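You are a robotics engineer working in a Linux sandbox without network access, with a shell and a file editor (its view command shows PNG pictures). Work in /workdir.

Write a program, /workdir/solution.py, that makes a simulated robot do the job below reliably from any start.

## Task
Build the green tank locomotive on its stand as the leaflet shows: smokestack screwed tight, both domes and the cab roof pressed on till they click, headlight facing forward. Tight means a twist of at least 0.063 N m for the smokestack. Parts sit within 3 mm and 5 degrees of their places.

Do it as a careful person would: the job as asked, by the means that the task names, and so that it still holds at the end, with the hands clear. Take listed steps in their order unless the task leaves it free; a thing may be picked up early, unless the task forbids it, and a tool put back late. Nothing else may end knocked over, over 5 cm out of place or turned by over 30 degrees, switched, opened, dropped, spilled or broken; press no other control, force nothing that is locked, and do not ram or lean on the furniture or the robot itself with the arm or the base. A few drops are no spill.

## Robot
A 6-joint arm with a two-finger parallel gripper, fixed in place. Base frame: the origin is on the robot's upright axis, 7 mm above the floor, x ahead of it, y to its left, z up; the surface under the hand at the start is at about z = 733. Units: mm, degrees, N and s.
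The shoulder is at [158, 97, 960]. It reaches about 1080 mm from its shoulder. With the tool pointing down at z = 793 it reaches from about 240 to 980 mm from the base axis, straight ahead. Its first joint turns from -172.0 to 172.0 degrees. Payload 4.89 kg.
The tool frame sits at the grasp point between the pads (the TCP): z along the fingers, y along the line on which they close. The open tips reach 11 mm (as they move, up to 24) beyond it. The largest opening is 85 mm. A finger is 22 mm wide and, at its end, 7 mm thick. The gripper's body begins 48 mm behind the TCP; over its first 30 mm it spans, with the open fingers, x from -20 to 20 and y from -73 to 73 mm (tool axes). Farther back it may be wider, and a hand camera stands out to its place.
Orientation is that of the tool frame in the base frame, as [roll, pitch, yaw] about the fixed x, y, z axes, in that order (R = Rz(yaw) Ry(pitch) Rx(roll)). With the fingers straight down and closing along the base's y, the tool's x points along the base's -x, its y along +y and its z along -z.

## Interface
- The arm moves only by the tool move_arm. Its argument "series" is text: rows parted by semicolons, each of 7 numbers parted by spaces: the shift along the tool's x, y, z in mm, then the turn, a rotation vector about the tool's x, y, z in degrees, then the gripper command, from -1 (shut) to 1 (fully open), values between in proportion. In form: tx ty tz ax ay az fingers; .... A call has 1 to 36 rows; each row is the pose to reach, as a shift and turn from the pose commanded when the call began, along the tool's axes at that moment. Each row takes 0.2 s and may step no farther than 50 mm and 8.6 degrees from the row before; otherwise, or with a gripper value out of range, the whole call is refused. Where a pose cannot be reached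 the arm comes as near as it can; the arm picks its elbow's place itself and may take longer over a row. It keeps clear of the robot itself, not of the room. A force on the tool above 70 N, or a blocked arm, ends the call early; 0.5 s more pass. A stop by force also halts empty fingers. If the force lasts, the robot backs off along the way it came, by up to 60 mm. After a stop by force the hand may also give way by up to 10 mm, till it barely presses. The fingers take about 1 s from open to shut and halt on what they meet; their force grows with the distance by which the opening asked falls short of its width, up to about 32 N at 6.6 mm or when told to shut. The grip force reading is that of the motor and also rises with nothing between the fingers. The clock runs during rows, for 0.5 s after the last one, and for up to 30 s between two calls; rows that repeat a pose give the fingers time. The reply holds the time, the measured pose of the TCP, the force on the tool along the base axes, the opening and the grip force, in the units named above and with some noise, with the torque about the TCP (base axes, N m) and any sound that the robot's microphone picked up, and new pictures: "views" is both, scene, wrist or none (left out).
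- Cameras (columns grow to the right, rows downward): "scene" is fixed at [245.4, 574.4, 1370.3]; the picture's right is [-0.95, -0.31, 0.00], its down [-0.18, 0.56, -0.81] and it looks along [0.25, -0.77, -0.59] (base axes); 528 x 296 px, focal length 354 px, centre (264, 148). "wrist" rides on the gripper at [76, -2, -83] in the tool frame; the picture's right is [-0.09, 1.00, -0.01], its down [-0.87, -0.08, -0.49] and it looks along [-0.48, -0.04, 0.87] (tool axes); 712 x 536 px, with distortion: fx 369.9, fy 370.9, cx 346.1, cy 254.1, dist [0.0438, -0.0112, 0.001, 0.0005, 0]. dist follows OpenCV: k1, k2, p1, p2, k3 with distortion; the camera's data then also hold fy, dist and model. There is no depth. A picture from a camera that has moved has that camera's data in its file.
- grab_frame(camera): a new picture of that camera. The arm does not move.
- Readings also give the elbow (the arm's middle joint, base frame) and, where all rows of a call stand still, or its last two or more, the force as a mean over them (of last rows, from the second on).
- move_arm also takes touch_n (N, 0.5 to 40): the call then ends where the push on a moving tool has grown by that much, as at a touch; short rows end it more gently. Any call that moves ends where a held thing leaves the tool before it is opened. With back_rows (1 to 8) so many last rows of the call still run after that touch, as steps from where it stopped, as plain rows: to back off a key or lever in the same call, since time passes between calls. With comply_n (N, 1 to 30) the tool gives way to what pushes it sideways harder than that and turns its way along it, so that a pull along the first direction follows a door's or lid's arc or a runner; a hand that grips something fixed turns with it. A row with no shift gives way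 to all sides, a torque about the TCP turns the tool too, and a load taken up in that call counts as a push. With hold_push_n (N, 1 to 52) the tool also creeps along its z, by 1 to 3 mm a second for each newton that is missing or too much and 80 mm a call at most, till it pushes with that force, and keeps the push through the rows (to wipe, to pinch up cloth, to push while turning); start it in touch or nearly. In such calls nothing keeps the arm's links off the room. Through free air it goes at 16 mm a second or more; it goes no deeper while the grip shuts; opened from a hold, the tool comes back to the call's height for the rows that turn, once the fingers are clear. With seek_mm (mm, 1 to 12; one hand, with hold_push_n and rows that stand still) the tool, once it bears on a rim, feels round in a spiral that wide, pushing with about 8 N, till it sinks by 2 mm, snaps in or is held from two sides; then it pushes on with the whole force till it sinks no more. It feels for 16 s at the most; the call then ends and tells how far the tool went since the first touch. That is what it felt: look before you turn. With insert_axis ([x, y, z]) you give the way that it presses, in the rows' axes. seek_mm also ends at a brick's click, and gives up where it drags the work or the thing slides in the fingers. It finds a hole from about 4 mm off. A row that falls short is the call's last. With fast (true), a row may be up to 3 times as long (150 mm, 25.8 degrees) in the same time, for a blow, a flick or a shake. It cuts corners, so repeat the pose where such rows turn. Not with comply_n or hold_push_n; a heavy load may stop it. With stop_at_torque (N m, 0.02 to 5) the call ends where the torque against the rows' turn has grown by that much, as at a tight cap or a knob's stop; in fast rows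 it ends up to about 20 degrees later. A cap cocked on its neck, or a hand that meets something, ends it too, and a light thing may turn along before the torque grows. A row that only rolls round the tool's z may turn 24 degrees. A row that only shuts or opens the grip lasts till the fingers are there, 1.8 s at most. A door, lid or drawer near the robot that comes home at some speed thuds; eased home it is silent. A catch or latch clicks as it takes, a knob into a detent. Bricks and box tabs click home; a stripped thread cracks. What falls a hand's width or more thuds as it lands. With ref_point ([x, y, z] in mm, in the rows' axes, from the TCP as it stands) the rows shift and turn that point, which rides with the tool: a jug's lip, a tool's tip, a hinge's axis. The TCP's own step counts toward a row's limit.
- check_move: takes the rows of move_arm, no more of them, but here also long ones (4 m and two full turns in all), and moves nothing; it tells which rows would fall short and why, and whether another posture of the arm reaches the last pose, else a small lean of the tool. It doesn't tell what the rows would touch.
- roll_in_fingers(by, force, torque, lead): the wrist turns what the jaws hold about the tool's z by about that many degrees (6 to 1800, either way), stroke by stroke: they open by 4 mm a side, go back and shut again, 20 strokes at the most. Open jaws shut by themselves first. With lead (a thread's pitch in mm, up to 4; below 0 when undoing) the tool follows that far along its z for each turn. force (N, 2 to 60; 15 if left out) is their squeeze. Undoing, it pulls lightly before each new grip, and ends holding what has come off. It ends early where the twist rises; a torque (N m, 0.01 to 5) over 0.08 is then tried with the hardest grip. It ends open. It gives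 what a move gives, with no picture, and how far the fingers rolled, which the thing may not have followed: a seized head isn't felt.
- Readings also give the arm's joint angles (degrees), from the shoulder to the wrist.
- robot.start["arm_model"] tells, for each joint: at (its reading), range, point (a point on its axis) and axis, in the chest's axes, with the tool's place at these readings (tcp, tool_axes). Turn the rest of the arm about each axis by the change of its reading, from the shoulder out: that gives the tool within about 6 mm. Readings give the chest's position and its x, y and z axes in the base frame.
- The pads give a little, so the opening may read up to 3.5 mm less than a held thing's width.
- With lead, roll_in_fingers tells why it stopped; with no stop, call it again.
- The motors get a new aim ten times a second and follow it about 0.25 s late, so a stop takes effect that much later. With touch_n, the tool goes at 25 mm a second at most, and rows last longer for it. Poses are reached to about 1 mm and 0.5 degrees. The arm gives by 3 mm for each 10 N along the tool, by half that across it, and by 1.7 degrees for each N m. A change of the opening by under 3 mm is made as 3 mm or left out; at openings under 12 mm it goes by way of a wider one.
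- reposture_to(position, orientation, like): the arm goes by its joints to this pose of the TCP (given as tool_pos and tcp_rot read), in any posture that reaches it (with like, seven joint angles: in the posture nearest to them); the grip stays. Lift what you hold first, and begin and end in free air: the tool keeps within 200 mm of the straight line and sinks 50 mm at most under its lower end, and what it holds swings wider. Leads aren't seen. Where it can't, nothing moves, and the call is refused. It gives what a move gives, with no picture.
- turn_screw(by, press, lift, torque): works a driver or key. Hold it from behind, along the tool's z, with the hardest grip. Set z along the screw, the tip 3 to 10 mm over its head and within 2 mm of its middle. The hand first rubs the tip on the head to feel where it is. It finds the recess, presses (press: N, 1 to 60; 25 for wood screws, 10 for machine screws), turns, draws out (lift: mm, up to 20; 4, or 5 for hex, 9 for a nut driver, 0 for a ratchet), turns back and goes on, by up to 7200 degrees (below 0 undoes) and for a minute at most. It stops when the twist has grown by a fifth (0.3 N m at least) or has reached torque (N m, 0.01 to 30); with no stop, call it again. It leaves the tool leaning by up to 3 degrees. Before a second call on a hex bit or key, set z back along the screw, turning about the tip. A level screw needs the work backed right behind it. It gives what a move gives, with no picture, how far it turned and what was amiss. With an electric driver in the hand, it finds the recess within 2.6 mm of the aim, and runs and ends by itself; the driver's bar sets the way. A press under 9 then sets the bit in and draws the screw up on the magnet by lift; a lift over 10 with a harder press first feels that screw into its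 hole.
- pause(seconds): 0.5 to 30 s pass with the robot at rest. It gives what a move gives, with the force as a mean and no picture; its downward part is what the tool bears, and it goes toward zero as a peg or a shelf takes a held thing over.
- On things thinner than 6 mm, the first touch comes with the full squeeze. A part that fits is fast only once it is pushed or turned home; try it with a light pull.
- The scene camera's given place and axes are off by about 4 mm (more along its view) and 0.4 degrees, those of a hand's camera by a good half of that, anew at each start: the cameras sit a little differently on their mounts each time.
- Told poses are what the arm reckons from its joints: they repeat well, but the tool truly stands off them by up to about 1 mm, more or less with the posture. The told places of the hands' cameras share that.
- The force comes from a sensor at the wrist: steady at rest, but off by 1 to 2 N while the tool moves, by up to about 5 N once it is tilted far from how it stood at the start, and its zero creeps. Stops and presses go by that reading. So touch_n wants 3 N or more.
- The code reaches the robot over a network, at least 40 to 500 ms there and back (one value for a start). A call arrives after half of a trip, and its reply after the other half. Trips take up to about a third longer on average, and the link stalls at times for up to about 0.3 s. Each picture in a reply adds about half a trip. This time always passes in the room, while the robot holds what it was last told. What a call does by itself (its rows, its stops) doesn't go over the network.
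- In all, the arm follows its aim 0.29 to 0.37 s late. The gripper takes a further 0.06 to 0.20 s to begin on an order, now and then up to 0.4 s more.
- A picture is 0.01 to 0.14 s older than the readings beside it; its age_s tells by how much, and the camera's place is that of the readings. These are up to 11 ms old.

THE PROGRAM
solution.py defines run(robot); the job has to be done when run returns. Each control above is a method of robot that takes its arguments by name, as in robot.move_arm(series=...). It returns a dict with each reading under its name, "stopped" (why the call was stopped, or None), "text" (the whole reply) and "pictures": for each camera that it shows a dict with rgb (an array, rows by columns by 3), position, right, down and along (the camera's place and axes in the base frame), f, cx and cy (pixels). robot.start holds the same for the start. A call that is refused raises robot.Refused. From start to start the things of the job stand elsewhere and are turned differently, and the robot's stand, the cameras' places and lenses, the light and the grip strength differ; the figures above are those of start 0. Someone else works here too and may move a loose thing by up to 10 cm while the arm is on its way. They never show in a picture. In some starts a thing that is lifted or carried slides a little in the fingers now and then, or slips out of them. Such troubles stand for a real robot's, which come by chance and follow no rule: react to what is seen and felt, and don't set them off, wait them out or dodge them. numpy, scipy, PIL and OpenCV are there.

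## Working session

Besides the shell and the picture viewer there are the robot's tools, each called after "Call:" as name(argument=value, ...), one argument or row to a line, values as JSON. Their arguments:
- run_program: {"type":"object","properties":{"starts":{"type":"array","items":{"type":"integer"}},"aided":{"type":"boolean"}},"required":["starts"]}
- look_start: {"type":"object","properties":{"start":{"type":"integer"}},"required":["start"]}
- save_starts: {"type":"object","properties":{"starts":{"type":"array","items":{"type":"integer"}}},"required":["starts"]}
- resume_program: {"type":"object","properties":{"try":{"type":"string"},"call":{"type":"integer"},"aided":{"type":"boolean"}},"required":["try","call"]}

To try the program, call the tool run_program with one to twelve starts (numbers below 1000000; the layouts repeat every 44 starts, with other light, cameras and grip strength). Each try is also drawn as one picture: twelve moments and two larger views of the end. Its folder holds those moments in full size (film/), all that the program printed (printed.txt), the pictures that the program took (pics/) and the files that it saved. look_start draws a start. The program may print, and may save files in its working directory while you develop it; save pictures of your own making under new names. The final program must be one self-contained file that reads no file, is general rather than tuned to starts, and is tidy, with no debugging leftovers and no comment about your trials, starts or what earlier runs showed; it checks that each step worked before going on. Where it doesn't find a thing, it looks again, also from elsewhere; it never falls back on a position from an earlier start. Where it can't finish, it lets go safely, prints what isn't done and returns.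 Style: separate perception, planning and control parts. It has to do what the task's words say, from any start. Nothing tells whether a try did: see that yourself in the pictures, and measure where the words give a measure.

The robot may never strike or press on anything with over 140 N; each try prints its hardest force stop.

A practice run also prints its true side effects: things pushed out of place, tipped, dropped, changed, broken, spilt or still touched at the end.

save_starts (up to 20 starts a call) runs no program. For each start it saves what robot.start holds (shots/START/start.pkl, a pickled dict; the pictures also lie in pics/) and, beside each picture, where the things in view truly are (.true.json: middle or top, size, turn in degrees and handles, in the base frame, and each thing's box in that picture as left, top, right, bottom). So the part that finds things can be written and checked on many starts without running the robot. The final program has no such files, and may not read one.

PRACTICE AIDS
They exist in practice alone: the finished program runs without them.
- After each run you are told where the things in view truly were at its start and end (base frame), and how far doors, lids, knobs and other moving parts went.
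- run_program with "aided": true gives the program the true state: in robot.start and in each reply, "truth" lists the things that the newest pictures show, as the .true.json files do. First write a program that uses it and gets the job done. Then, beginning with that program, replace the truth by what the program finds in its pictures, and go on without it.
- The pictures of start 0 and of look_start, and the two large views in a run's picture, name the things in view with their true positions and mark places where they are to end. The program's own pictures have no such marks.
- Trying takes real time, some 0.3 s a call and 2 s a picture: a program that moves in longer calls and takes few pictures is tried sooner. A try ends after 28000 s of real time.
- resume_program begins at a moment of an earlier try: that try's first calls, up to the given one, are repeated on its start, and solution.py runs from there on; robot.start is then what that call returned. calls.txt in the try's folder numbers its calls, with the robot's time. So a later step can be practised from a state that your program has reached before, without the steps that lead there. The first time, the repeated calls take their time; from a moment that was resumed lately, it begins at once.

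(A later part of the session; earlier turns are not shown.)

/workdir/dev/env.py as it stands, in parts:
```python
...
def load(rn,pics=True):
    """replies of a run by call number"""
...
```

Call:
run_program(
  starts=[78,80,81,82,83,84,85,87,104,88,89,90],
)

```text
start 78: the program ran to its end; ended at 1466 s after 560 calls; force stops 0; side effects: none; picture: runs/057_start78/film.png
truly, at the start (base frame, mm): red driving wheelset middle [640.0, -108.0, 761.0], turned -52.0 degrees; red driving wheelset middle [723.0, 258.0, 761.0], turned 32.0 degrees; red driving wheelset middle [594.0, 139.0, 761.0], turned 3.0 degrees; can motor middle [473.0, 253.0, 765.0], turned -56.0 degrees; cylinder block middle [639.0, -29.0, 757.0], turned -2.0 degrees; running board middle [420.0, -9.0, 758.0], turned 82.0 degrees; side tank middle [641.0, 184.0, 761.0], turned 165.0 degrees; side tank middle [455.0, 178.0, 761.0], turned -99.0 degrees; green boiler middle [539.0, -242.0, 770.0], turned -179.0 degrees; green cab middle [298.0, -401.0, 768.0], turned 88.0 degrees; coal bunker middle [327.0, -254.0, 760.0], turned 166.0 degrees; red headlight middle [404.0, -150.0, 755.0], turned -22.0 degrees; cab roof middle [562.0, -320.0, 755.0], turned 143.0 degrees; smokestack middle [296.0, -333.0, 747.0], turned -153.0 degrees; brass steam dome middle [490.0, -368.0, 757.0], turned -119.0 degrees; locomotive frame stand middle [566.0, -61.0, 776.0], turned -102.0 degrees
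truly, at the end (base frame, mm): red driving wheelset middle [567.0, -59.0, 778.0], turned -104.0 degrees; red driving wheelset middle [574.0, -25.0, 778.0], turned 77.0 degrees; red driving wheelset middle [559.0, -92.0, 778.0], turned -103.0 degrees; cylinder block middle [581.0, 3.0, 783.0], turned -103.0 degrees; running board middle [566.0, -63.0, 792.0], turned -103.0 degrees; side tank middle [544.0, -59.0, 810.0], turned 76.0 degrees; side tank middle [587.0, -69.0, 810.0], turned -103.0 degrees; green boiler middle [571.0, -39.0, 819.0], turned -104.0 degrees; green cab middle [553.0, -115.0, 819.0], turned 77.0 degrees; coal bunker middle [547.0, -143.0, 809.0], turned -103.0 degrees; red headlight middle [584.0, 14.0, 840.0], turned -104.0 degrees; cab roof middle [553.0, -115.0, 843.0], turned 77.0 degrees; smokestack middle [580.0, -4.0, 844.0], turned -82.0 degrees; green sand dome middle [572.0, -37.0, 840.0], turned 153.0 degrees; brass steam dome middle [563.0, -70.0, 842.0], turned 51.0 degrees; locomotive frame stand middle [566.0, -62.0, 776.0], turned -103.0 degrees
Setback with the steam dome: it no longer lies where it was.
Setback with the steam dome: the arm fell short of its aim (stopped in row 6: the held thing left the tool; the commanded pose is now the measured one).
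Setback with the cab roof: the arm fell short of its aim (stopped in row 12: the held thing left the tool; the commanded pose is now the measured one).
The locomotive is built.

start 80: the program ran to its end; ended at 1364 s after 481 calls; force stops 0; side effects: none; picture: runs/057_start80/film.png
truly, at the start (base frame, mm): red driving wheelset middle [353.0, -432.0, 755.0], turned -139.0 degrees; red driving wheelset middle [549.0, -472.0, 755.0], turned 139.0 degrees; red driving wheelset middle [743.0, -342.0, 751.0], turned -130.0 degrees; can motor middle [722.0, -208.0, 758.0], turned -173.0 degrees; cylinder block middle [607.0, -253.0, 751.0], turned 33.0 degrees; running board middle [486.0, -227.0, 752.0], turned 39.0 degrees; side tank middle [635.0, -139.0, 754.0], turned -109.0 degrees; side tank middle [362.0, -306.0, 754.0], turned 158.0 degrees; green boiler middle [326.0, -642.0, 763.0], turned -107.0 degrees; green cab middle [97.0, -522.0, 761.0], turned 79.0 degrees; coal bunker middle [193.0, -521.0, 754.0], turned -15.0 degrees; cab roof middle [254.0, -471.0, 749.0], turned 157.0 degrees; smokestack middle [586.0, -446.0, 749.0], turned -46.0 degrees; green sand dome middle [273.0, -626.0, 749.0], turned -156.0 degrees; locomotive frame stand middle [468.0, -451.0, 769.0], turned -136.0 degrees; tank locomotive kit board middle [436.0, -417.0, 740.0], turned -136.0 degrees
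truly, at the end (base frame, mm): red driving wheelset middle [472.0, -449.0, 771.0], turned -137.0 degrees; red driving wheelset middle [446.0, -472.0, 771.0], turned 44.0 degrees; red driving wheelset middle [496.0, -425.0, 771.0], turned -137.0 degrees; cylinder block middle [517.0, -405.0, 776.0], turned 43.0 degrees; running board middle [469.0, -451.0, 786.0], turned -137.0 degrees; side tank middle [483.0, -469.0, 803.0], turned -137.0 degrees; side tank middle [452.0, -437.0, 803.0], turned -138.0 degrees; green boiler middle [486.0, -435.0, 812.0], turned -137.0 degrees; green cab middle [430.0, -488.0, 812.0], turned 43.0 degrees; coal bunker middle [409.0, -507.0, 803.0], turned 43.0 degrees; red headlight middle [526.0, -398.0, 833.0], turned -137.0 degrees; cab roof middle [430.0, -488.0, 836.0], turned -137.0 degrees; smokestack middle [513.0, -410.0, 837.0], turned -28.0 degrees; green sand dome middle [488.0, -433.0, 834.0], turned -130.0 degrees; brass steam dome middle [463.0, -456.0, 835.0], turned 98.0 degrees; locomotive frame stand middle [469.0, -451.0, 769.0], turned -137.0 degrees
Setback with the coal bunker: it no longer lies where it was.
The locomotive is built.

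start 81: the program ran to its end; ended at 1383 s after 484 calls; force stops 0; side effects: none; picture: runs/057_start81/film.png
truly, at the start (base frame, mm): red driving wheelset middle [726.0, -90.0, 771.0], turned 91.0 degrees; red driving wheelset middle [867.0, -64.0, 771.0], turned -154.0 degrees; red driving wheelset middle [770.0, 73.0, 771.0], turned -68.0 degrees; can motor middle [694.0, -25.0, 774.0], turned -105.0 degrees; cylinder block middle [535.0, -107.0, 763.0], turned 172.0 degrees; running board middle [555.0, -247.0, 768.0], turned 45.0 degrees; side tank middle [813.0, -60.0, 771.0], turned -112.0 degrees; side tank middle [611.0, -81.0, 771.0], turned 151.0 degrees; green boiler middle [695.0, -357.0, 780.0], turned -125.0 degrees; green cab middle [544.0, -582.0, 780.0], turned -168.0 degrees; coal bunker middle [428.0, -625.0, 762.0], turned -99.0 degrees; red headlight middle [659.0, -487.0, 756.0], turned -62.0 degrees; cab roof middle [418.0, -317.0, 765.0], turned 132.0 degrees; smokestack middle [487.0, -181.0, 761.0], turned 147.0 degrees; green sand dome middle [370.0, -397.0, 765.0], turned -21.0 degrees; brass steam dome middle [449.0, -377.0, 767.0], turned 34.0 degrees
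truly, at the end (base frame, mm): red driving wheelset middle [677.0, -260.0, 788.0], turned 55.0 degrees; red driving wheelset middle [658.0, -288.0, 788.0], turned -125.0 degrees; red driving wheelset middle [637.0, -316.0, 788.0], turned -125.0 degrees; cylinder block middle [693.0, -236.0, 793.0], turned -126.0 degrees; running board middle [655.0, -291.0, 802.0], turned -125.0 degrees; side tank middle [672.0, -305.0, 820.0], turned -125.0 degrees; side tank middle [636.0, -280.0, 820.0], turned -125.0 degrees; green boiler middle [669.0, -271.0, 829.0], turned -125.0 degrees; green cab middle [624.0, -335.0, 829.0], turned -125.0 degrees; coal bunker middle [608.0, -358.0, 819.0], turned -125.0 degrees; red headlight middle [700.0, -226.0, 849.0], turned -125.0 degrees; cab roof middle [624.0, -335.0, 853.0], turned -125.0 degrees; smokestack middle [689.0, -241.0, 854.0], turned -175.0 degrees; green sand dome middle [670.0, -269.0, 850.0], turned -3.0 degrees; brass steam dome middle [650.0, -297.0, 852.0], turned 20.0 degrees; locomotive frame stand middle [655.0, -291.0, 786.0], turned -125.0 degrees
The locomotive is built.

start 82: the program ran to its end; ended at 1246 s after 458 calls; force stops 0; side effects: none; picture: runs/057_start82/film.png
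truly, at the start (base frame, mm): red driving wheelset middle [451.0, -314.0, 758.0], turned 124.0 degrees; red driving wheelset middle [278.0, -409.0, 758.0], turned -173.0 degrees; red driving wheelset middle [707.0, -459.0, 754.0], turned -113.0 degrees; can motor middle [530.0, -559.0, 761.0], turned 132.0 degrees; cylinder block middle [650.0, -392.0, 754.0], turned 19.0 degrees; running board middle [306.0, -495.0, 755.0], turned -143.0 degrees; side tank middle [588.0, -267.0, 758.0], turned -25.0 degrees; side tank middle [710.0, -398.0, 758.0], turned 81.0 degrees; green boiler middle [117.0, -787.0, 767.0], turned 139.0 degrees; green cab middle [218.0, -623.0, 767.0], turned -57.0 degrees; coal bunker middle [-16.0, -671.0, 757.0], turned -66.0 degrees; red headlight middle [232.0, -683.0, 751.0], turned 61.0 degrees; cab roof middle [141.0, -665.0, 752.0], turned -146.0 degrees; smokestack middle [114.0, -546.0, 752.0], turned 141.0 degrees; green sand dome middle [214.0, -832.0, 743.0], turned 48.0 degrees; brass steam dome middle [256.0, -763.0, 754.0], turned 167.0 degrees
truly, at the end (base frame, mm): red driving wheelset middle [353.0, -586.0, 775.0], turned 37.0 degrees; red driving wheelset middle [381.0, -566.0, 775.0], turned -143.0 degrees; red driving wheelset middle [409.0, -544.0, 775.0], turned -143.0 degrees; cylinder block middle [433.0, -526.0, 780.0], turned 37.0 degrees; running board middle [377.0, -568.0, 790.0], turned -143.0 degrees; side tank middle [390.0, -587.0, 808.0], turned -142.0 degrees; side tank middle [361.0, -551.0, 808.0], turned 36.0 degrees; green boiler middle [397.0, -553.0, 817.0], turned -144.0 degrees; green cab middle [333.0, -602.0, 817.0], turned 37.0 degrees; coal bunker middle [310.0, -619.0, 808.0],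 turned -144.0 degrees; red headlight middle [442.0, -520.0, 839.0], turned -143.0 degrees; cab roof middle [333.0, -602.0, 842.0], turned -143.0 degrees; smokestack middle [427.0, -531.0, 843.0], turned 63.0 degrees; green sand dome middle [399.0, -551.0, 839.0], turned 23.0 degrees; brass steam dome middle [371.0, -572.0, 841.0], turned 170.0 degrees; locomotive frame stand middle [377.0, -568.0, 773.0], turned -143.0 degrees
The locomotive is built.

start 83: the program ran to its end; ended at 1317 s after 462 calls; force stops 0; side effects: none; picture: runs/057_start83/film.png
truly, at the start (base frame, mm): red driving wheelset middle [543.0, -41.0, 757.0], turned 104.0 degrees; red driving wheelset middle [616.0, -8.0, 757.0], turned 147.0 degrees; red driving wheelset middle [629.0, -135.0, 757.0], turned -19.0 degrees; can motor middle [513.0, -98.0, 761.0], turned 165.0 degrees; cylinder block middle [382.0, -200.0, 749.0], turned 103.0 degrees; running board middle [426.0, -320.0, 754.0], turned -120.0 degrees; side tank middle [545.0, -176.0, 757.0], turned -115.0 degrees; side tank middle [661.0, 3.0, 757.0], turned 84.0 degrees; green boiler middle [410.0, -531.0, 766.0], turned 58.0 degrees; green cab middle [262.0, -519.0, 766.0], turned 92.0 degrees; coal bunker middle [230.0, -473.0, 756.0], turned -61.0 degrees; red headlight middle [322.0, -619.0, 750.0], turned -141.0 degrees; cab roof middle [229.0, -603.0, 751.0], turned 95.0 degrees; smokestack middle [468.0, -680.0, 742.0], turned 135.0 degrees; green sand dome middle [301.0, -382.0, 751.0], turned -118.0 degrees; brass steam dome middle [576.0, -431.0, 753.0], turned -30.0 degrees
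truly, at the end (base frame, mm): red driving wheelset middle [533.0, -354.0, 775.0], turned 54.0 degrees; red driving wheelset middle [554.0, -325.0, 775.0], turned 54.0 degrees; red driving wheelset middle [512.0, -383.0, 775.0], turned -126.0 degrees; cylinder block middle [572.0, -299.0, 780.0], turned 54.0 degrees; running board middle [530.0, -357.0, 790.0], turned -126.0 degrees; side tank middle [510.0, -345.0, 808.0], turned -127.0 degrees; side tank middle [548.0, -372.0, 808.0], turned 54.0 degrees; green boiler middle [545.0, -336.0, 818.0], turned -127.0 degrees; green cab middle [497.0, -402.0, 818.0], turned 54.0 degrees; coal bunker middle [480.0, -427.0, 808.0], turned 54.0 degrees; red headlight middle [580.0, -290.0, 839.0], turned -127.0 degrees; cab roof middle [497.0, -402.0, 843.0], turned 54.0 degrees; smokestack middle [568.0, -305.0, 844.0], turned 122.0 degrees; green sand dome middle [547.0, -334.0, 840.0], turned -102.0 degrees; brass steam dome middle [526.0, -362.0, 842.0], turned -10.0 degrees; locomotive frame stand middle [531.0, -357.0, 773.0], turned -126.0 degrees
Setback with the coal bunker: it no longer lies where it was.
The locomotive is built.

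start 84: the program ran to its end; ended at 1506 s after 489 calls; force stops 0; side effects: none; picture: runs/057_start84/film.png
truly, at the start (base frame, mm): red driving wheelset middle [727.0, 103.0, 772.0], turned -171.0 degrees; red driving wheelset middle [672.0, 71.0, 772.0], turned -40.0 degrees; red driving wheelset middle [730.0, 29.0, 772.0], turned -8.0 degrees; can motor middle [827.0, 20.0, 775.0], turned -3.0 degrees; cylinder block middle [438.0, -329.0, 768.0], turned -109.0 degrees; running board middle [450.0, -147.0, 769.0], turned -132.0 degrees; side tank middle [489.0, -28.0, 771.0], turned 54.0 degrees; side tank middle [552.0, -14.0, 771.0], turned 75.0 degrees; green cab middle [272.0, -278.0, 781.0], turned -61.0 degrees; coal bunker middle [631.0, 120.0, 771.0], turned 158.0 degrees; red headlight middle [353.0, -174.0, 765.0], turned 97.0 degrees; cab roof middle [412.0, -378.0, 765.0], turned 101.0 degrees; smokestack middle [619.0, -255.0, 765.0], turned 173.0 degrees; brass steam dome middle [463.0, -12.0, 767.0], turned -8.0 degrees
truly, at the end (base frame, mm): red driving wheelset middle [540.0, -240.0, 789.0], turned -125.0 degrees; red driving wheelset middle [560.0, -212.0, 789.0], turned -125.0 degrees; red driving wheelset middle [581.0, -182.0, 789.0], turned 55.0 degrees; cylinder block middle [599.0, -157.0, 795.0], turned -125.0 degrees; running board middle [558.0, -215.0, 804.0], turned -125.0 degrees; side tank middle [537.0, -204.0, 823.0], turned 54.0 degrees; side tank middle [576.0, -230.0, 823.0], turned 56.0 degrees; green boiler middle [572.0, -194.0, 832.0], turned -126.0 degrees; green cab middle [526.0, -262.0, 832.0], turned 55.0 degrees; coal bunker middle [508.0, -286.0, 822.0], turned -125.0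 degrees; red headlight middle [605.0, -148.0, 854.0], turned -125.0 degrees; cab roof middle [526.0, -262.0, 858.0], turned -125.0 degrees; smokestack middle [595.0, -163.0, 859.0], turned -177.0 degrees; green sand dome middle [574.0, -192.0, 855.0], turned 20.0 degrees; brass steam dome middle [553.0, -221.0, 857.0], turned -33.0 degrees; locomotive frame stand middle [558.0, -215.0, 787.0], turned -125.0 degrees
The locomotive is built.

start 85: the program ran to its end; ended at 1487 s after 536 calls; force stops 0; side effects: none; picture: runs/057_start85/film.png
truly, at the start (base frame, mm): red driving wheelset middle [600.0, -106.0, 763.0], turned 21.0 degrees; red driving wheelset middle [719.0, -127.0, 763.0], turned 119.0 degrees; red driving wheelset middle [584.0, -221.0, 763.0], turned 110.0 degrees; can motor middle [666.0, -358.0, 767.0], turned 112.0 degrees; cylinder block middle [624.0, -259.0, 760.0], turned -35.0 degrees; running board middle [379.0, -257.0, 760.0], turned 52.0 degrees; side tank middle [502.0, -213.0, 763.0], turned -144.0 degrees; side tank middle [745.0, -194.0, 763.0], turned -97.0 degrees; green boiler middle [252.0, -678.0, 772.0], turned 95.0 degrees; green cab middle [236.0, -396.0, 772.0], turned 147.0 degrees; red headlight middle [428.0, -360.0, 757.0], turned 56.0 degrees; cab roof middle [95.0, -441.0, 756.0], turned -153.0 degrees; smokestack middle [355.0, -415.0, 757.0], turned 135.0 degrees; brass steam dome middle [254.0, -447.0, 759.0], turned 39.0 degrees; tank locomotive kit board middle [447.0, -367.0, 749.0], turned -143.0 degrees; locomotive frame stand middle [475.0, -405.0, 778.0], turned -143.0 degrees
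truly, at the end (base frame, mm): red driving wheelset middle [478.0, -403.0, 780.0], turned 37.0 degrees; red driving wheelset middle [505.0, -383.0, 780.0], turned 37.0 degrees; red driving wheelset middle [451.0, -423.0, 780.0], turned 37.0 degrees; cylinder block middle [529.0, -365.0, 785.0], turned -144.0 degrees; running board middle [475.0, -405.0, 794.0], turned -143.0 degrees; side tank middle [461.0, -389.0, 812.0], turned -144.0 degrees; side tank middle [487.0, -424.0, 812.0], turned -143.0 degrees; green boiler middle [495.0, -391.0, 821.0], turned -144.0 degrees; green cab middle [432.0, -437.0, 821.0], turned -144.0 degrees; coal bunker middle [410.0, -454.0, 811.0], turned -143.0 degrees; red headlight middle [538.0, -359.0, 841.0], turned -144.0 degrees; cab roof middle [432.0, -437.0, 845.0], turned -144.0 degrees; smokestack middle [524.0, -369.0, 846.0], turned -145.0 degrees; green sand dome middle [497.0, -389.0, 842.0], turned -117.0 degrees; brass steam dome middle [469.0, -409.0, 844.0], turned 50.0 degrees; locomotive frame stand middle [475.0, -405.0, 778.0], turned -143.0 degrees
Setback with the right side tank: it has shifted in the fingers.
Setback with the right side tank: the arm has no free way.
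The locomotive is built.

start 87: the program ran to its end; ended at 1514 s after 516 calls; force stops 0; side effects: none; picture: runs/057_start87/film.png
truly, at the start (base frame, mm): red driving wheelset middle [587.0, -243.0, 762.0], turned 176.0 degrees; red driving wheelset middle [670.0, -157.0, 762.0], turned -177.0 degrees; red driving wheelset middle [638.0, -240.0, 762.0], turned 107.0 degrees; can motor middle [554.0, -622.0, 765.0], turned 91.0 degrees; cylinder block middle [410.0, -382.0, 758.0], turned 97.0 degrees; running board middle [497.0, -402.0, 759.0], turned 37.0 degrees; side tank middle [499.0, -283.0, 761.0], turned -39.0 degrees; side tank middle [465.0, -311.0, 761.0], turned -179.0 degrees; green boiler middle [371.0, -560.0, 771.0], turned 106.0 degrees; green cab middle [207.0, -555.0, 771.0], turned -67.0 degrees; coal bunker middle [775.0, -261.0, 761.0], turned -106.0 degrees; cab roof middle [297.0, -449.0, 753.0], turned 29.0 degrees; green sand dome middle [407.0, -496.0, 756.0], turned 139.0 degrees; brass steam dome middle [303.0, -623.0, 758.0], turned -173.0 degrees
truly, at the end (base frame, mm): red driving wheelset middle [561.0, -492.0, 779.0], turned -137.0 degrees; red driving wheelset middle [587.0, -468.0, 779.0], turned -137.0 degrees; red driving wheelset middle [613.0, -445.0, 779.0], turned 43.0 degrees; cylinder block middle [635.0, -424.0, 784.0], turned 42.0 degrees; running board middle [584.0, -471.0, 794.0], turned -138.0 degrees; side tank middle [567.0, -455.0, 812.0], turned 41.0 degrees; side tank middle [597.0, -489.0, 812.0], turned -138.0 degrees; green boiler middle [602.0, -454.0, 822.0], turned -138.0 degrees; green cab middle [542.0, -509.0, 822.0], turned 43.0 degrees; coal bunker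 middle [521.0, -528.0, 812.0], turned 42.0 degrees; red headlight middle [643.0, -416.0, 843.0], turned -138.0 degrees; cab roof middle [542.0, -509.0, 847.0], turned 43.0 degrees; smokestack middle [630.0, -429.0, 847.0], turned 143.0 degrees; green sand dome middle [604.0, -452.0, 844.0], turned 153.0 degrees; brass steam dome middle [577.0, -475.0, 846.0], turned -166.0 degrees; locomotive frame stand middle [584.0, -471.0, 777.0], turned -137.0 degrees
Setback with the middle wheelset: it no longer lies where it was.
Setback with the left side tank: it slipped out of the fingers.
The locomotive is built.

start 104: the program ran to its end; ended at 1390 s after 524 calls; force stops 0; side effects: none; picture: runs/057_start104/film.png
truly, at the start (base frame, mm): red driving wheelset middle [698.0, -39.0, 752.0], turned -126.0 degrees; red driving wheelset middle [823.0, -272.0, 743.0], turned -39.0 degrees; red driving wheelset middle [469.0, -73.0, 752.0], turned 62.0 degrees; can motor middle [544.0, 1.0, 755.0], turned 27.0 degrees; cylinder block middle [630.0, 35.0, 748.0], turned -157.0 degrees; running board middle [475.0, -189.0, 749.0], turned -131.0 degrees; side tank middle [796.0, -98.0, 751.0], turned 18.0 degrees; side tank middle [629.0, -134.0, 751.0], turned 154.0 degrees; green boiler middle [354.0, -184.0, 760.0], turned 43.0 degrees; green cab middle [298.0, -275.0, 760.0], turned -126.0 degrees; coal bunker middle [272.0, -606.0, 749.0], turned -87.0 degrees; red headlight middle [224.0, -534.0, 745.0], turned 139.0 degrees; cab roof middle [186.0, -360.0, 746.0], turned -121.0 degrees; smokestack middle [382.0, -558.0, 746.0], turned -140.0 degrees; green sand dome middle [440.0, -440.0, 746.0], turned -15.0 degrees; brass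 steam dome middle [477.0, -424.0, 747.0], turned 14.0 degrees
truly, at the end (base frame, mm): red driving wheelset middle [498.0, -286.0, 768.0], turned -132.0 degrees; red driving wheelset middle [521.0, -261.0, 768.0], turned -132.0 degrees; red driving wheelset middle [476.0, -311.0, 768.0], turned 48.0 degrees; cylinder block middle [540.0, -239.0, 773.0], turned -132.0 degrees; running board middle [496.0, -288.0, 783.0], turned -132.0 degrees; side tank middle [511.0, -305.0, 800.0], turned 49.0 degrees; side tank middle [478.0, -275.0, 800.0], turned -133.0 degrees; green boiler middle [512.0, -271.0, 809.0], turned -133.0 degrees; green cab middle [460.0, -329.0, 809.0], turned -132.0 degrees; coal bunker middle [441.0, -349.0, 800.0], turned 48.0 degrees; red headlight middle [548.0, -231.0, 830.0], turned -133.0 degrees; cab roof middle [460.0, -329.0, 833.0], turned -132.0 degrees; smokestack middle [536.0, -244.0, 834.0], turned 121.0 degrees; green sand dome middle [513.0, -269.0, 830.0], turned 4.0 degrees; brass steam dome middle [490.0, -294.0, 832.0], turned 77.0 degrees; locomotive frame stand middle [496.0, -289.0, 766.0], turned -132.0 degrees
Setback with the motor: it slipped out of the fingers.
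Setback with the running board: it no longer lies where it was.
Setback with the right side tank: it slipped out of the fingers.
The locomotive is built.

start 88: the program ran to its end; ended at 1415 s after 486 calls; force stops 0; side effects: none; picture: runs/057_start88/film.png
truly, at the start (base frame, mm): red driving wheelset middle [489.0, 183.0, 756.0], turned 171.0 degrees; red driving wheelset middle [652.0, -55.0, 756.0], turned -15.0 degrees; red driving wheelset middle [468.0, 82.0, 756.0], turned -68.0 degrees; can motor middle [525.0, 19.0, 759.0], turned 88.0 degrees; cylinder block middle [375.0, -106.0, 752.0], turned 138.0 degrees; running board middle [445.0, -119.0, 753.0], turned 79.0 degrees; side tank middle [417.0, 25.0, 755.0], turned -50.0 degrees; side tank middle [599.0, 148.0, 755.0], turned 180.0 degrees; green boiler middle [650.0, -169.0, 764.0], turned 64.0 degrees; green cab middle [538.0, -404.0, 764.0], turned 7.0 degrees; coal bunker middle [344.0, -321.0, 755.0], turned 145.0 degrees; cab roof middle [469.0, -344.0, 749.0], turned 134.0 degrees; smokestack middle [629.0, -263.0, 749.0], turned -76.0 degrees; brass steam dome middle [422.0, -496.0, 751.0], turned -131.0 degrees; tank locomotive leaflet middle [803.0, -183.0, 866.0], turned -98.0 degrees; locomotive frame stand middle [553.0, -152.0, 771.0], turned -102.0 degrees
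truly, at the end (base frame, mm): red driving wheelset middle [562.0, -114.0, 773.0], turned 78.0 degrees; red driving wheelset middle [547.0, -183.0, 773.0], turned -102.0 degrees; red driving wheelset middle [555.0, -148.0, 773.0], turned -102.0 degrees; cylinder block middle [569.0, -84.0, 778.0], turned 78.0 degrees; running board middle [554.0, -152.0, 788.0], turned -102.0 degrees; side tank middle [576.0, -159.0, 806.0], turned -102.0 degrees; side tank middle [531.0, -149.0, 806.0], turned 77.0 degrees; green boiler middle [558.0, -128.0, 815.0], turned -102.0 degrees; green cab middle [542.0, -206.0, 815.0], turned 78.0 degrees; coal bunker middle [536.0, -235.0, 805.0], turned -102.0 degrees; red headlight middle [571.0, -73.0, 836.0], turned -101.0 degrees; cab roof middle [542.0, -206.0, 840.0], turned 78.0 degrees; smokestack middle [566.0, -91.0, 841.0], turned 74.0 degrees; green sand dome middle [559.0, -125.0, 837.0], turned 58.0 degrees; brass steam dome middle [551.0, -160.0, 839.0], turned -95.0 degrees; locomotive frame stand middle [554.0, -152.0, 771.0], turned -102.0 degrees
Setback with the sand dome: it no longer lies where it was.
The locomotive is built.

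start 89: the program ran to its end; ended at 1340 s after 486 calls; force stops 0; side effects: none; picture: runs/057_start89/film.png
truly, at the start (base frame, mm): red driving wheelset middle [795.0, -357.0, 752.0], turned -121.0 degrees; red driving wheelset middle [785.0, -136.0, 756.0], turned 122.0 degrees; red driving wheelset middle [769.0, -3.0, 756.0], turned 122.0 degrees; can motor middle [532.0, -230.0, 760.0], turned -79.0 degrees; cylinder block middle [605.0, -82.0, 747.0], turned 76.0 degrees; running board middle [450.0, -403.0, 753.0], turned -133.0 degrees; side tank middle [880.0, -90.0, 756.0], turned -168.0 degrees; side tank middle [797.0, -43.0, 756.0], turned 177.0 degrees; green boiler middle [495.0, -523.0, 765.0], turned -46.0 degrees; green cab middle [297.0, -493.0, 762.0], turned 134.0 degrees; coal bunker middle [398.0, -644.0, 755.0], turned 25.0 degrees; red headlight middle [571.0, -465.0, 749.0], turned 29.0 degrees; cab roof middle [414.0, -564.0, 750.0], turned -106.0 degrees; smokestack middle [776.0, -256.0, 749.0], turned 20.0 degrees; green sand dome middle [709.0, -188.0, 750.0], turned -22.0 degrees; brass steam dome middle [516.0, -675.0, 752.0], turned -111.0 degrees
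truly, at the end (base frame, mm): red driving wheelset middle [693.0, -323.0, 774.0], turned -127.0 degrees; red driving wheelset middle [671.0, -352.0, 774.0], turned 53.0 degrees; red driving wheelset middle [650.0, -380.0, 774.0], turned 53.0 degrees; cylinder block middle [711.0, -299.0, 779.0], turned 53.0 degrees; running board middle [669.0, -355.0, 789.0], turned -127.0 degrees; side tank middle [649.0, -342.0, 807.0], turned -128.0 degrees; side tank middle [686.0, -371.0, 807.0], turned -127.0 degrees; green boiler middle [684.0, -334.0, 816.0], turned -128.0 degrees; green cab middle [635.0, -400.0, 816.0], turned -127.0 degrees; coal bunker middle [617.0, -424.0, 807.0], turned -127.0 degrees; red headlight middle [718.0, -289.0, 838.0], turned -127.0 degrees; cab roof middle [635.0, -400.0, 842.0], turned -127.0 degrees; smokestack middle [707.0, -304.0, 843.0], turned -105.0 degrees; green sand dome middle [685.0, -333.0, 839.0], turned -40.0 degrees; brass steam dome middle [663.0, -361.0, 841.0], turned -109.0 degrees; locomotive frame stand middle [669.0, -355.0, 771.0], turned -127.0 degrees
Setback with the running board: it no longer lies where it was.
The locomotive is built.

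start 90: the program ran to its end; ended at 1328 s after 456 calls; force stops 0; side effects: none; picture: runs/057_start90/film.png
truly, at the start (base frame, mm): red driving wheelset middle [507.0, -285.0, 772.0], turned -121.0 degrees; red driving wheelset middle [778.0, -72.0, 772.0], turned 146.0 degrees; red driving wheelset middle [730.0, -138.0, 772.0], turned -10.0 degrees; can motor middle [691.0, -77.0, 776.0], turned -88.0 degrees; cylinder block middle [626.0, -170.0, 768.0], turned 156.0 degrees; running board middle [552.0, -350.0, 769.0], turned 39.0 degrees; side tank middle [582.0, -237.0, 772.0], turned 6.0 degrees; side tank middle [731.0, -418.0, 772.0], turned 21.0 degrees; green boiler middle [618.0, -548.0, 781.0], turned 48.0 degrees; green cab middle [486.0, -660.0, 781.0], turned -35.0 degrees; coal bunker middle [449.0, -325.0, 771.0], turned 155.0 degrees; cab roof middle [391.0, -568.0, 766.0], turned 142.0 degrees; smokestack middle [544.0, -208.0, 766.0], turned 125.0 degrees; tank locomotive kit board middle [590.0, -381.0, 756.0], turned -133.0 degrees
truly, at the end (base frame, mm): red driving wheelset middle [654.0, -386.0, 790.0], turned -133.0 degrees; red driving wheelset middle [605.0, -438.0, 790.0], turned 47.0 degrees; red driving wheelset middle [630.0, -413.0, 790.0], turned 47.0 degrees; cylinder block middle [675.0, -363.0, 795.0], turned 47.0 degrees; running board middle [627.0, -415.0, 805.0], turned -133.0 degrees; side tank middle [643.0, -433.0, 824.0], turned 48.0 degrees; side tank middle [608.0, -400.0, 824.0], turned 47.0 degrees; green boiler middle [644.0, -396.0, 833.0], turned -134.0 degrees; green cab middle [588.0, -457.0, 833.0], turned 47.0 degrees; coal bunker middle [567.0, -479.0, 823.0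], turned -133.0 degrees; red headlight middle [684.0, -355.0, 855.0], turned -134.0 degrees; cab roof middle [588.0, -457.0, 859.0], turned -133.0 degrees; smokestack middle [671.0, -369.0, 860.0], turned 157.0 degrees; green sand dome middle [646.0, -395.0, 856.0], turned 70.0 degrees; brass steam dome middle [621.0, -420.0, 858.0], turned -174.0 degrees; locomotive frame stand middle [627.0, -415.0, 788.0], turned -133.0 degrees
Setback with the running board: it no longer lies where it was.
The locomotive is built.
```

```bash
cd /workdir && cmp solution.py runs/057_start78/solution.py && echo "solution.py is the tested file"
cat > tmp/e057.txt <<'EOF'
78:567 -59 778 -104;574 -25 778 77;559 -92 778 -103;581 3 783 -103;566 -63 792 -103;544 -59 810 76;587 -69 810 -103;571 -39 819 -104;553 -115 819 77;547 -143 809 -103;584 14 840 -104;553 -115 843 77;580 -4 844 0;572 -37 840 0;563 -70 842 0;566 -62 776 -103
80:472 -449 771 -137;446 -472 771 44;496 -425 771 -137;517 -405 776 43;469 -451 786 -137;483 -469 803 -137;452 -437 803 -138;486 -435 812 -137;430 -488 812 43;409 -507 803 43;526 -398 833 -137;430 -488 836 -137;513 -410 837 0;488 -433 834 0;463 -456 835 0;469 -451 769 -137
81:677 -260 788 55;658 -288 788 -125;637 -316 788 -125;693 -236 793 -126;655 -291 802 -125;672 -305 820 -125;636 -280 820 -125;669 -271 829 -125;624 -335 829 -125;608 -358 819 -125;700 -226 849 -125;624 -335 853 -125;689 -241 854 0;670 -269 850 0;650 -297 852 0;655 -291 786 -125
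82:353 -586 775 37;381 -566 775 -143;409 -544 775 -143;433 -526 780 37;377 -568 790 -143;390 -587 808 -142;361 -551 808 36;397 -553 817 -144;333 -602 817 37;310 -619 808 -144;442 -520 839 -143;333 -602 842 -143;427 -531 843 0;399 -551 839 0;371 -572 841 0;377 -568 773 -143
83:533 -354 775 54;554 -325 775 54;512 -383 775 -126;572 -299 780 54;530 -357 790 -126;510 -345 808 -127;548 -372 808 54;545 -336 818 -127;497 -402 818 54;480 -427 808 54;580 -290 839 -127;497 -402 843 54;568 -305 844 0;547 -334 840 0;526 -362 842 0;531 -357 773 -126
84:540 -240 789 -125;560 -212 789 -125;581 -182 789 55;599 -157 795 -125;558 -215 804 -125;537 -204 823 54;576 -230 823 56;572 -194 832 -126;526 -262 832 55;508 -286 822 -125;605 -148 854 -125;526 -262 858 -125;595 -163 859 0;574 -192 855 0;553 -221 857 0;558 -215 787 -125
85:478 -403 780 37;505 -383 780 37;451 -423 780 37;529 -365 785 -144;475 -405 794 -143;461 -389 812 -144;487 -424 812 -143;495 -391 821 -144;432 -437 821 -144;410 -454 811 -143;538 -359 841 -144;432 -437 845 -144;524 -369 846 0;497 -389 842 0;469 -409 844 0;475 -405 778 -143
87:561 -492 779 -137;587 -468 779 -137;613 -445 779 43;635 -424 784 42;584 -471 794 -138;567 -455 812 41;597 -489 812 -138;602 -454 822 -138;542 -509 822 43;521 -528 812 42;643 -416 843 -138;542 -509 847 43;630 -429 847 0;604 -452 844 0;577 -475 846 0;584 -471 777 -137
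104:498 -286 768 -132;521 -261 768 -132;476 -311 768 48;540 -239 773 -132;496 -288 783 -132;511 -305 800 49;478 -275 800 -133;512 -271 809 -133;460 -329 809 -132;441 -349 800 48;548 -231 830 -133;460 -329 833 -132;536 -244 834 0;513 -269 830 0;490 -294 832 0;496 -289 766 -132
88:562 -114 773 78;547 -183 773 -102;555 -148 773 -102;569 -84 778 78;554 -152 788 -102;576 -159 806 -102;531 -149 806 77;558 -128 815 -102;542 -206 815 78;536 -235 805 -102;571 -73 836 -101;542 -206 840 78;566 -91 841 0;559 -125 837 0;551 -160 839 0;554 -152 771 -102
89:693 -323 774 -127;671 -352 774 53;650 -380 774 53;711 -299 779 53;669 -355 789 -127;649 -342 807 -128;686 -371 807 -127;684 -334 816 -128;635 -400 816 -127;617 -424 807 -127;718 -289 838 -127;635 -400 842 -127;707 -304 843 0;685 -333 839 0;663 -361 841 0;669 -355 771 -127
90:654 -386 790 -133;605 -438 790 47;630 -413 790 47;675 -363 795 47;627 -415 805 -133;643 -433 824 48;608 -400 824 47;644 -396 833 -134;588 -457 833 47;567 -479 823 -133;684 -355 855 -134;588 -457 859 -133;671 -369 860 0;646 -395 856 0;621 -420 858 0;627 -415 788 -133
EOF
python -B dev/endcheck.py tmp/e057.txt | tail -12
ls runs/057_start104/pics | head -6; ls runs/057_start104/pics | wc -l; ls runs/057_start104/film
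grep -n "DEV\|shot(\|open(\|pickle\|truth\|imwrite\|^ *log(" solution.py; echo "leftover check done"
```

```text
solution.py is the tested file
78 scale 0.949 worst 1.3 mm (sand dome) worst yaw 1 (wheelset) dz roof/stack/sand/steam [-0.5 -0.3 -0.6 -0.5]
80 scale 0.940 worst 1.2 mm (side tank) worst yaw 1 (wheelset) dz roof/stack/sand/steam [0.1 0.3 0.9 0. ]
81 scale 0.946 worst 1.2 mm (headlight) worst yaw 1 (cylinder block) dz roof/stack/sand/steam [-0.3 -0.1 -0.5 -0.4]
82 scale 0.970 worst 1.3 mm (wheelset) worst yaw 1 (side tank) dz roof/stack/sand/steam [-0.1  0.1 -0.1 -0.1]
83 scale 0.997 worst 1.5 mm (cab roof) worst yaw 1 (side tank) dz roof/stack/sand/steam [-1.  -0.8 -1.  -1. ]
84 scale 0.992 worst 1.1 mm (side tank) worst yaw 1 (side tank) dz roof/stack/sand/steam [0.4 0.6 0.4 0.4]
85 scale 0.937 worst 1.3 mm (boiler) worst yaw 1 (cylinder block) dz roof/stack/sand/steam [0.3 0.5 0.1 0.3]
87 scale 0.974 worst 1.4 mm (cab) worst yaw 2 (side tank) dz roof/stack/sand/steam [ 0.7 -0.1  0.6  0.7]
104 scale 0.937 worst 1.3 mm (running board) worst yaw 1 (side tank) dz roof/stack/sand/steam [0.3 0.5 0.2 0.3]
88 scale 0.975 worst 1.2 mm (smokestack) worst yaw 1 (side tank) dz roof/stack/sand/steam [-0.4 -0.2 -0.4 -0.4]
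89 scale 0.991 worst 1.1 mm (coal bunker) worst yaw 1 (side tank) dz roof/stack/sand/steam [0.4 0.6 0.4 0.5]
90 scale 1.003 worst 1.0 mm (headlight) worst yaw 1 (side tank) dz roof/stack/sand/steam [-0.4 -0.2 -0.3 -0.3]
000_scene.json
000_scene.png
000_wrist.json
000_wrist.png
002_wrist.json
002_wrist.png
374
00_0s.png
01_34s.png
02_91s.png
03_157s.png
04_229s.png
05_330s.png
06_462s.png
07_642s.png
08_847s.png
09_1064s.png
10_1245s.png
11_1390s.png
leftover check done
```

View /workdir/runs/057_start104/film.png

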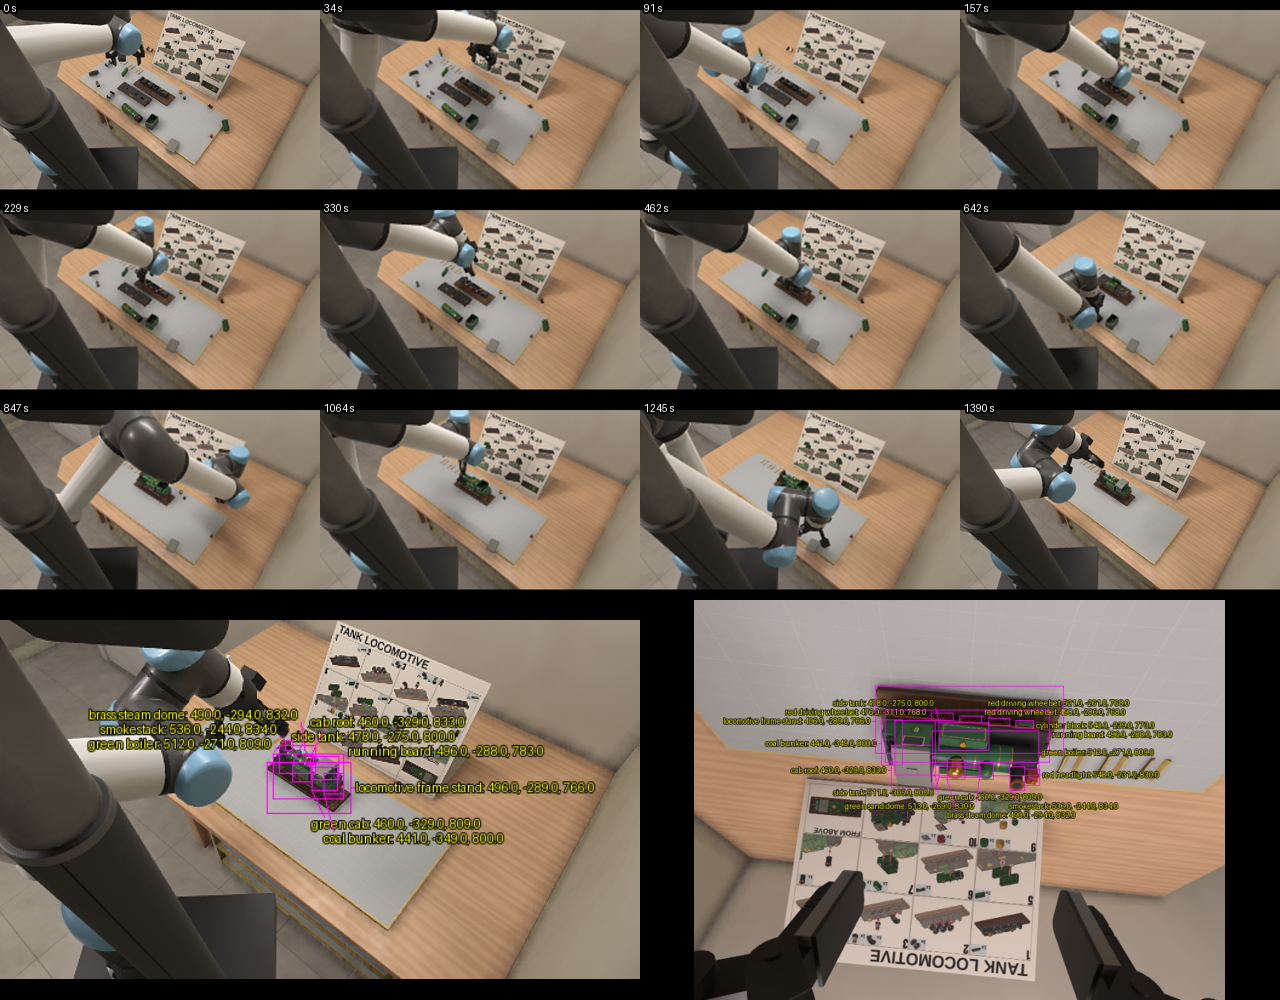

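```bash
cd /workdir && python -B - <<'EOF'
import cv2,glob,json,numpy as np
T=[]
for d in sorted(glob.glob('/workdir/runs/057_*')):
    J=sorted(glob.glob(d+'/pics/*wrist.json'))
    D=[json.load(open(j)) for j in J]
    k=next(k for k in D[0] if 'pos' in k); P=np.array([x[k] for x in D])
    near=np.linalg.norm(P[:,None]-P[None],axis=2)<5
    idx=np.flatnonzero(near[near.sum(1).argmax()])
    im=cv2.imread(J[idx[6]][:-4]+'png'); im=(255*(im/255)**0.7).astype(np.uint8)
    im=cv2.resize(im[40:420,130:580],(360,304),interpolation=cv2.INTER_AREA); cv2.putText(im,d.split('start')[1],(4,20),0,0.7,(255,0,255),2); T.append(im)
cv2.imwrite('/workdir/tmp/motors.jpg',np.vstack([np.hstack(T[i:i+4]) for i in range(0,12,4)]))
EOF
```

```text
(no output)
```

View /workdir/tmp/motors.jpg

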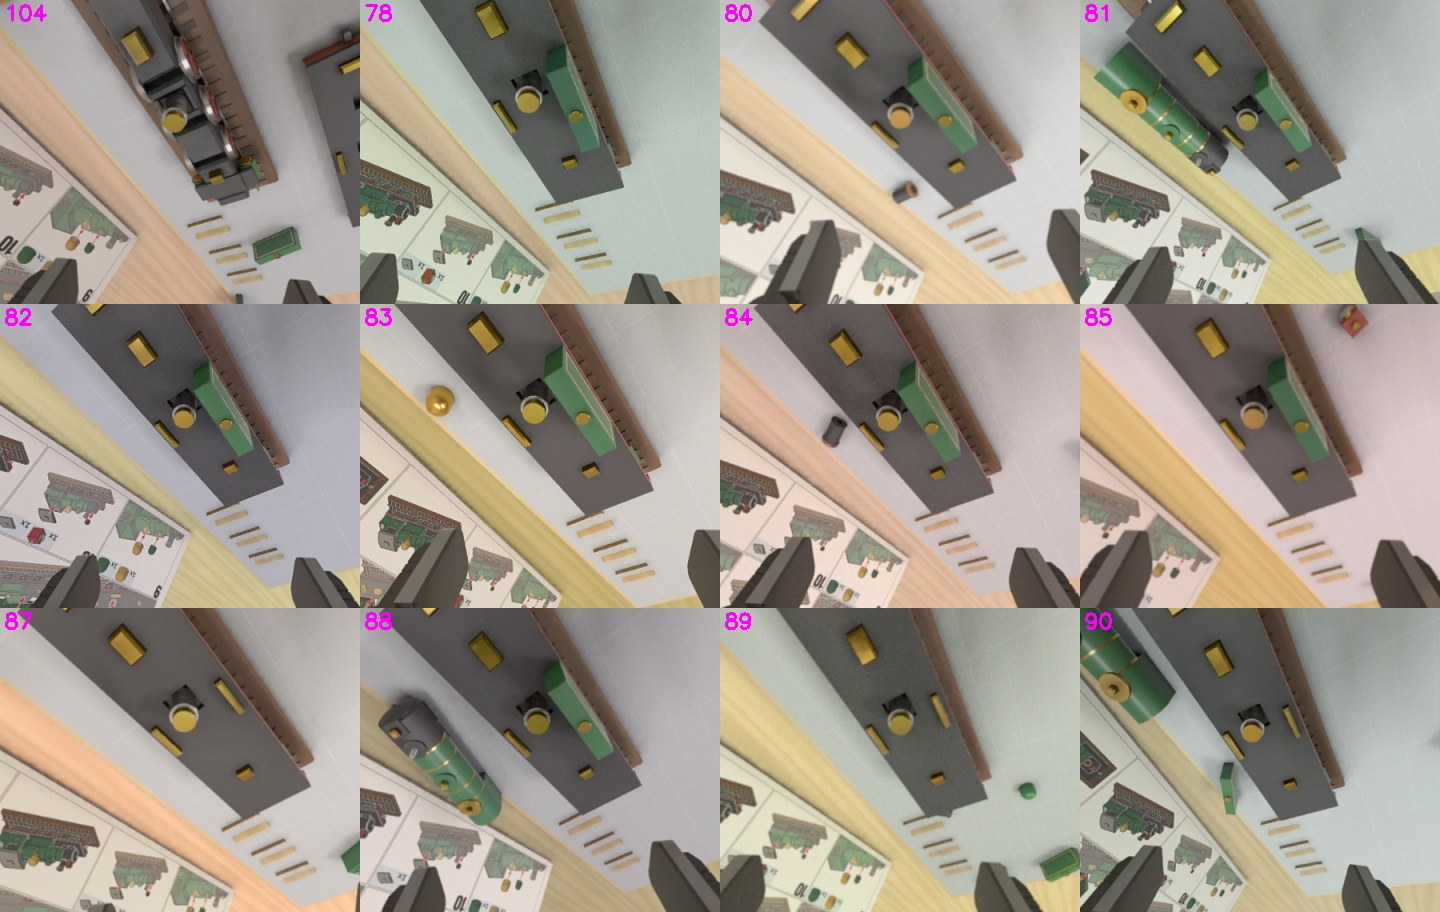

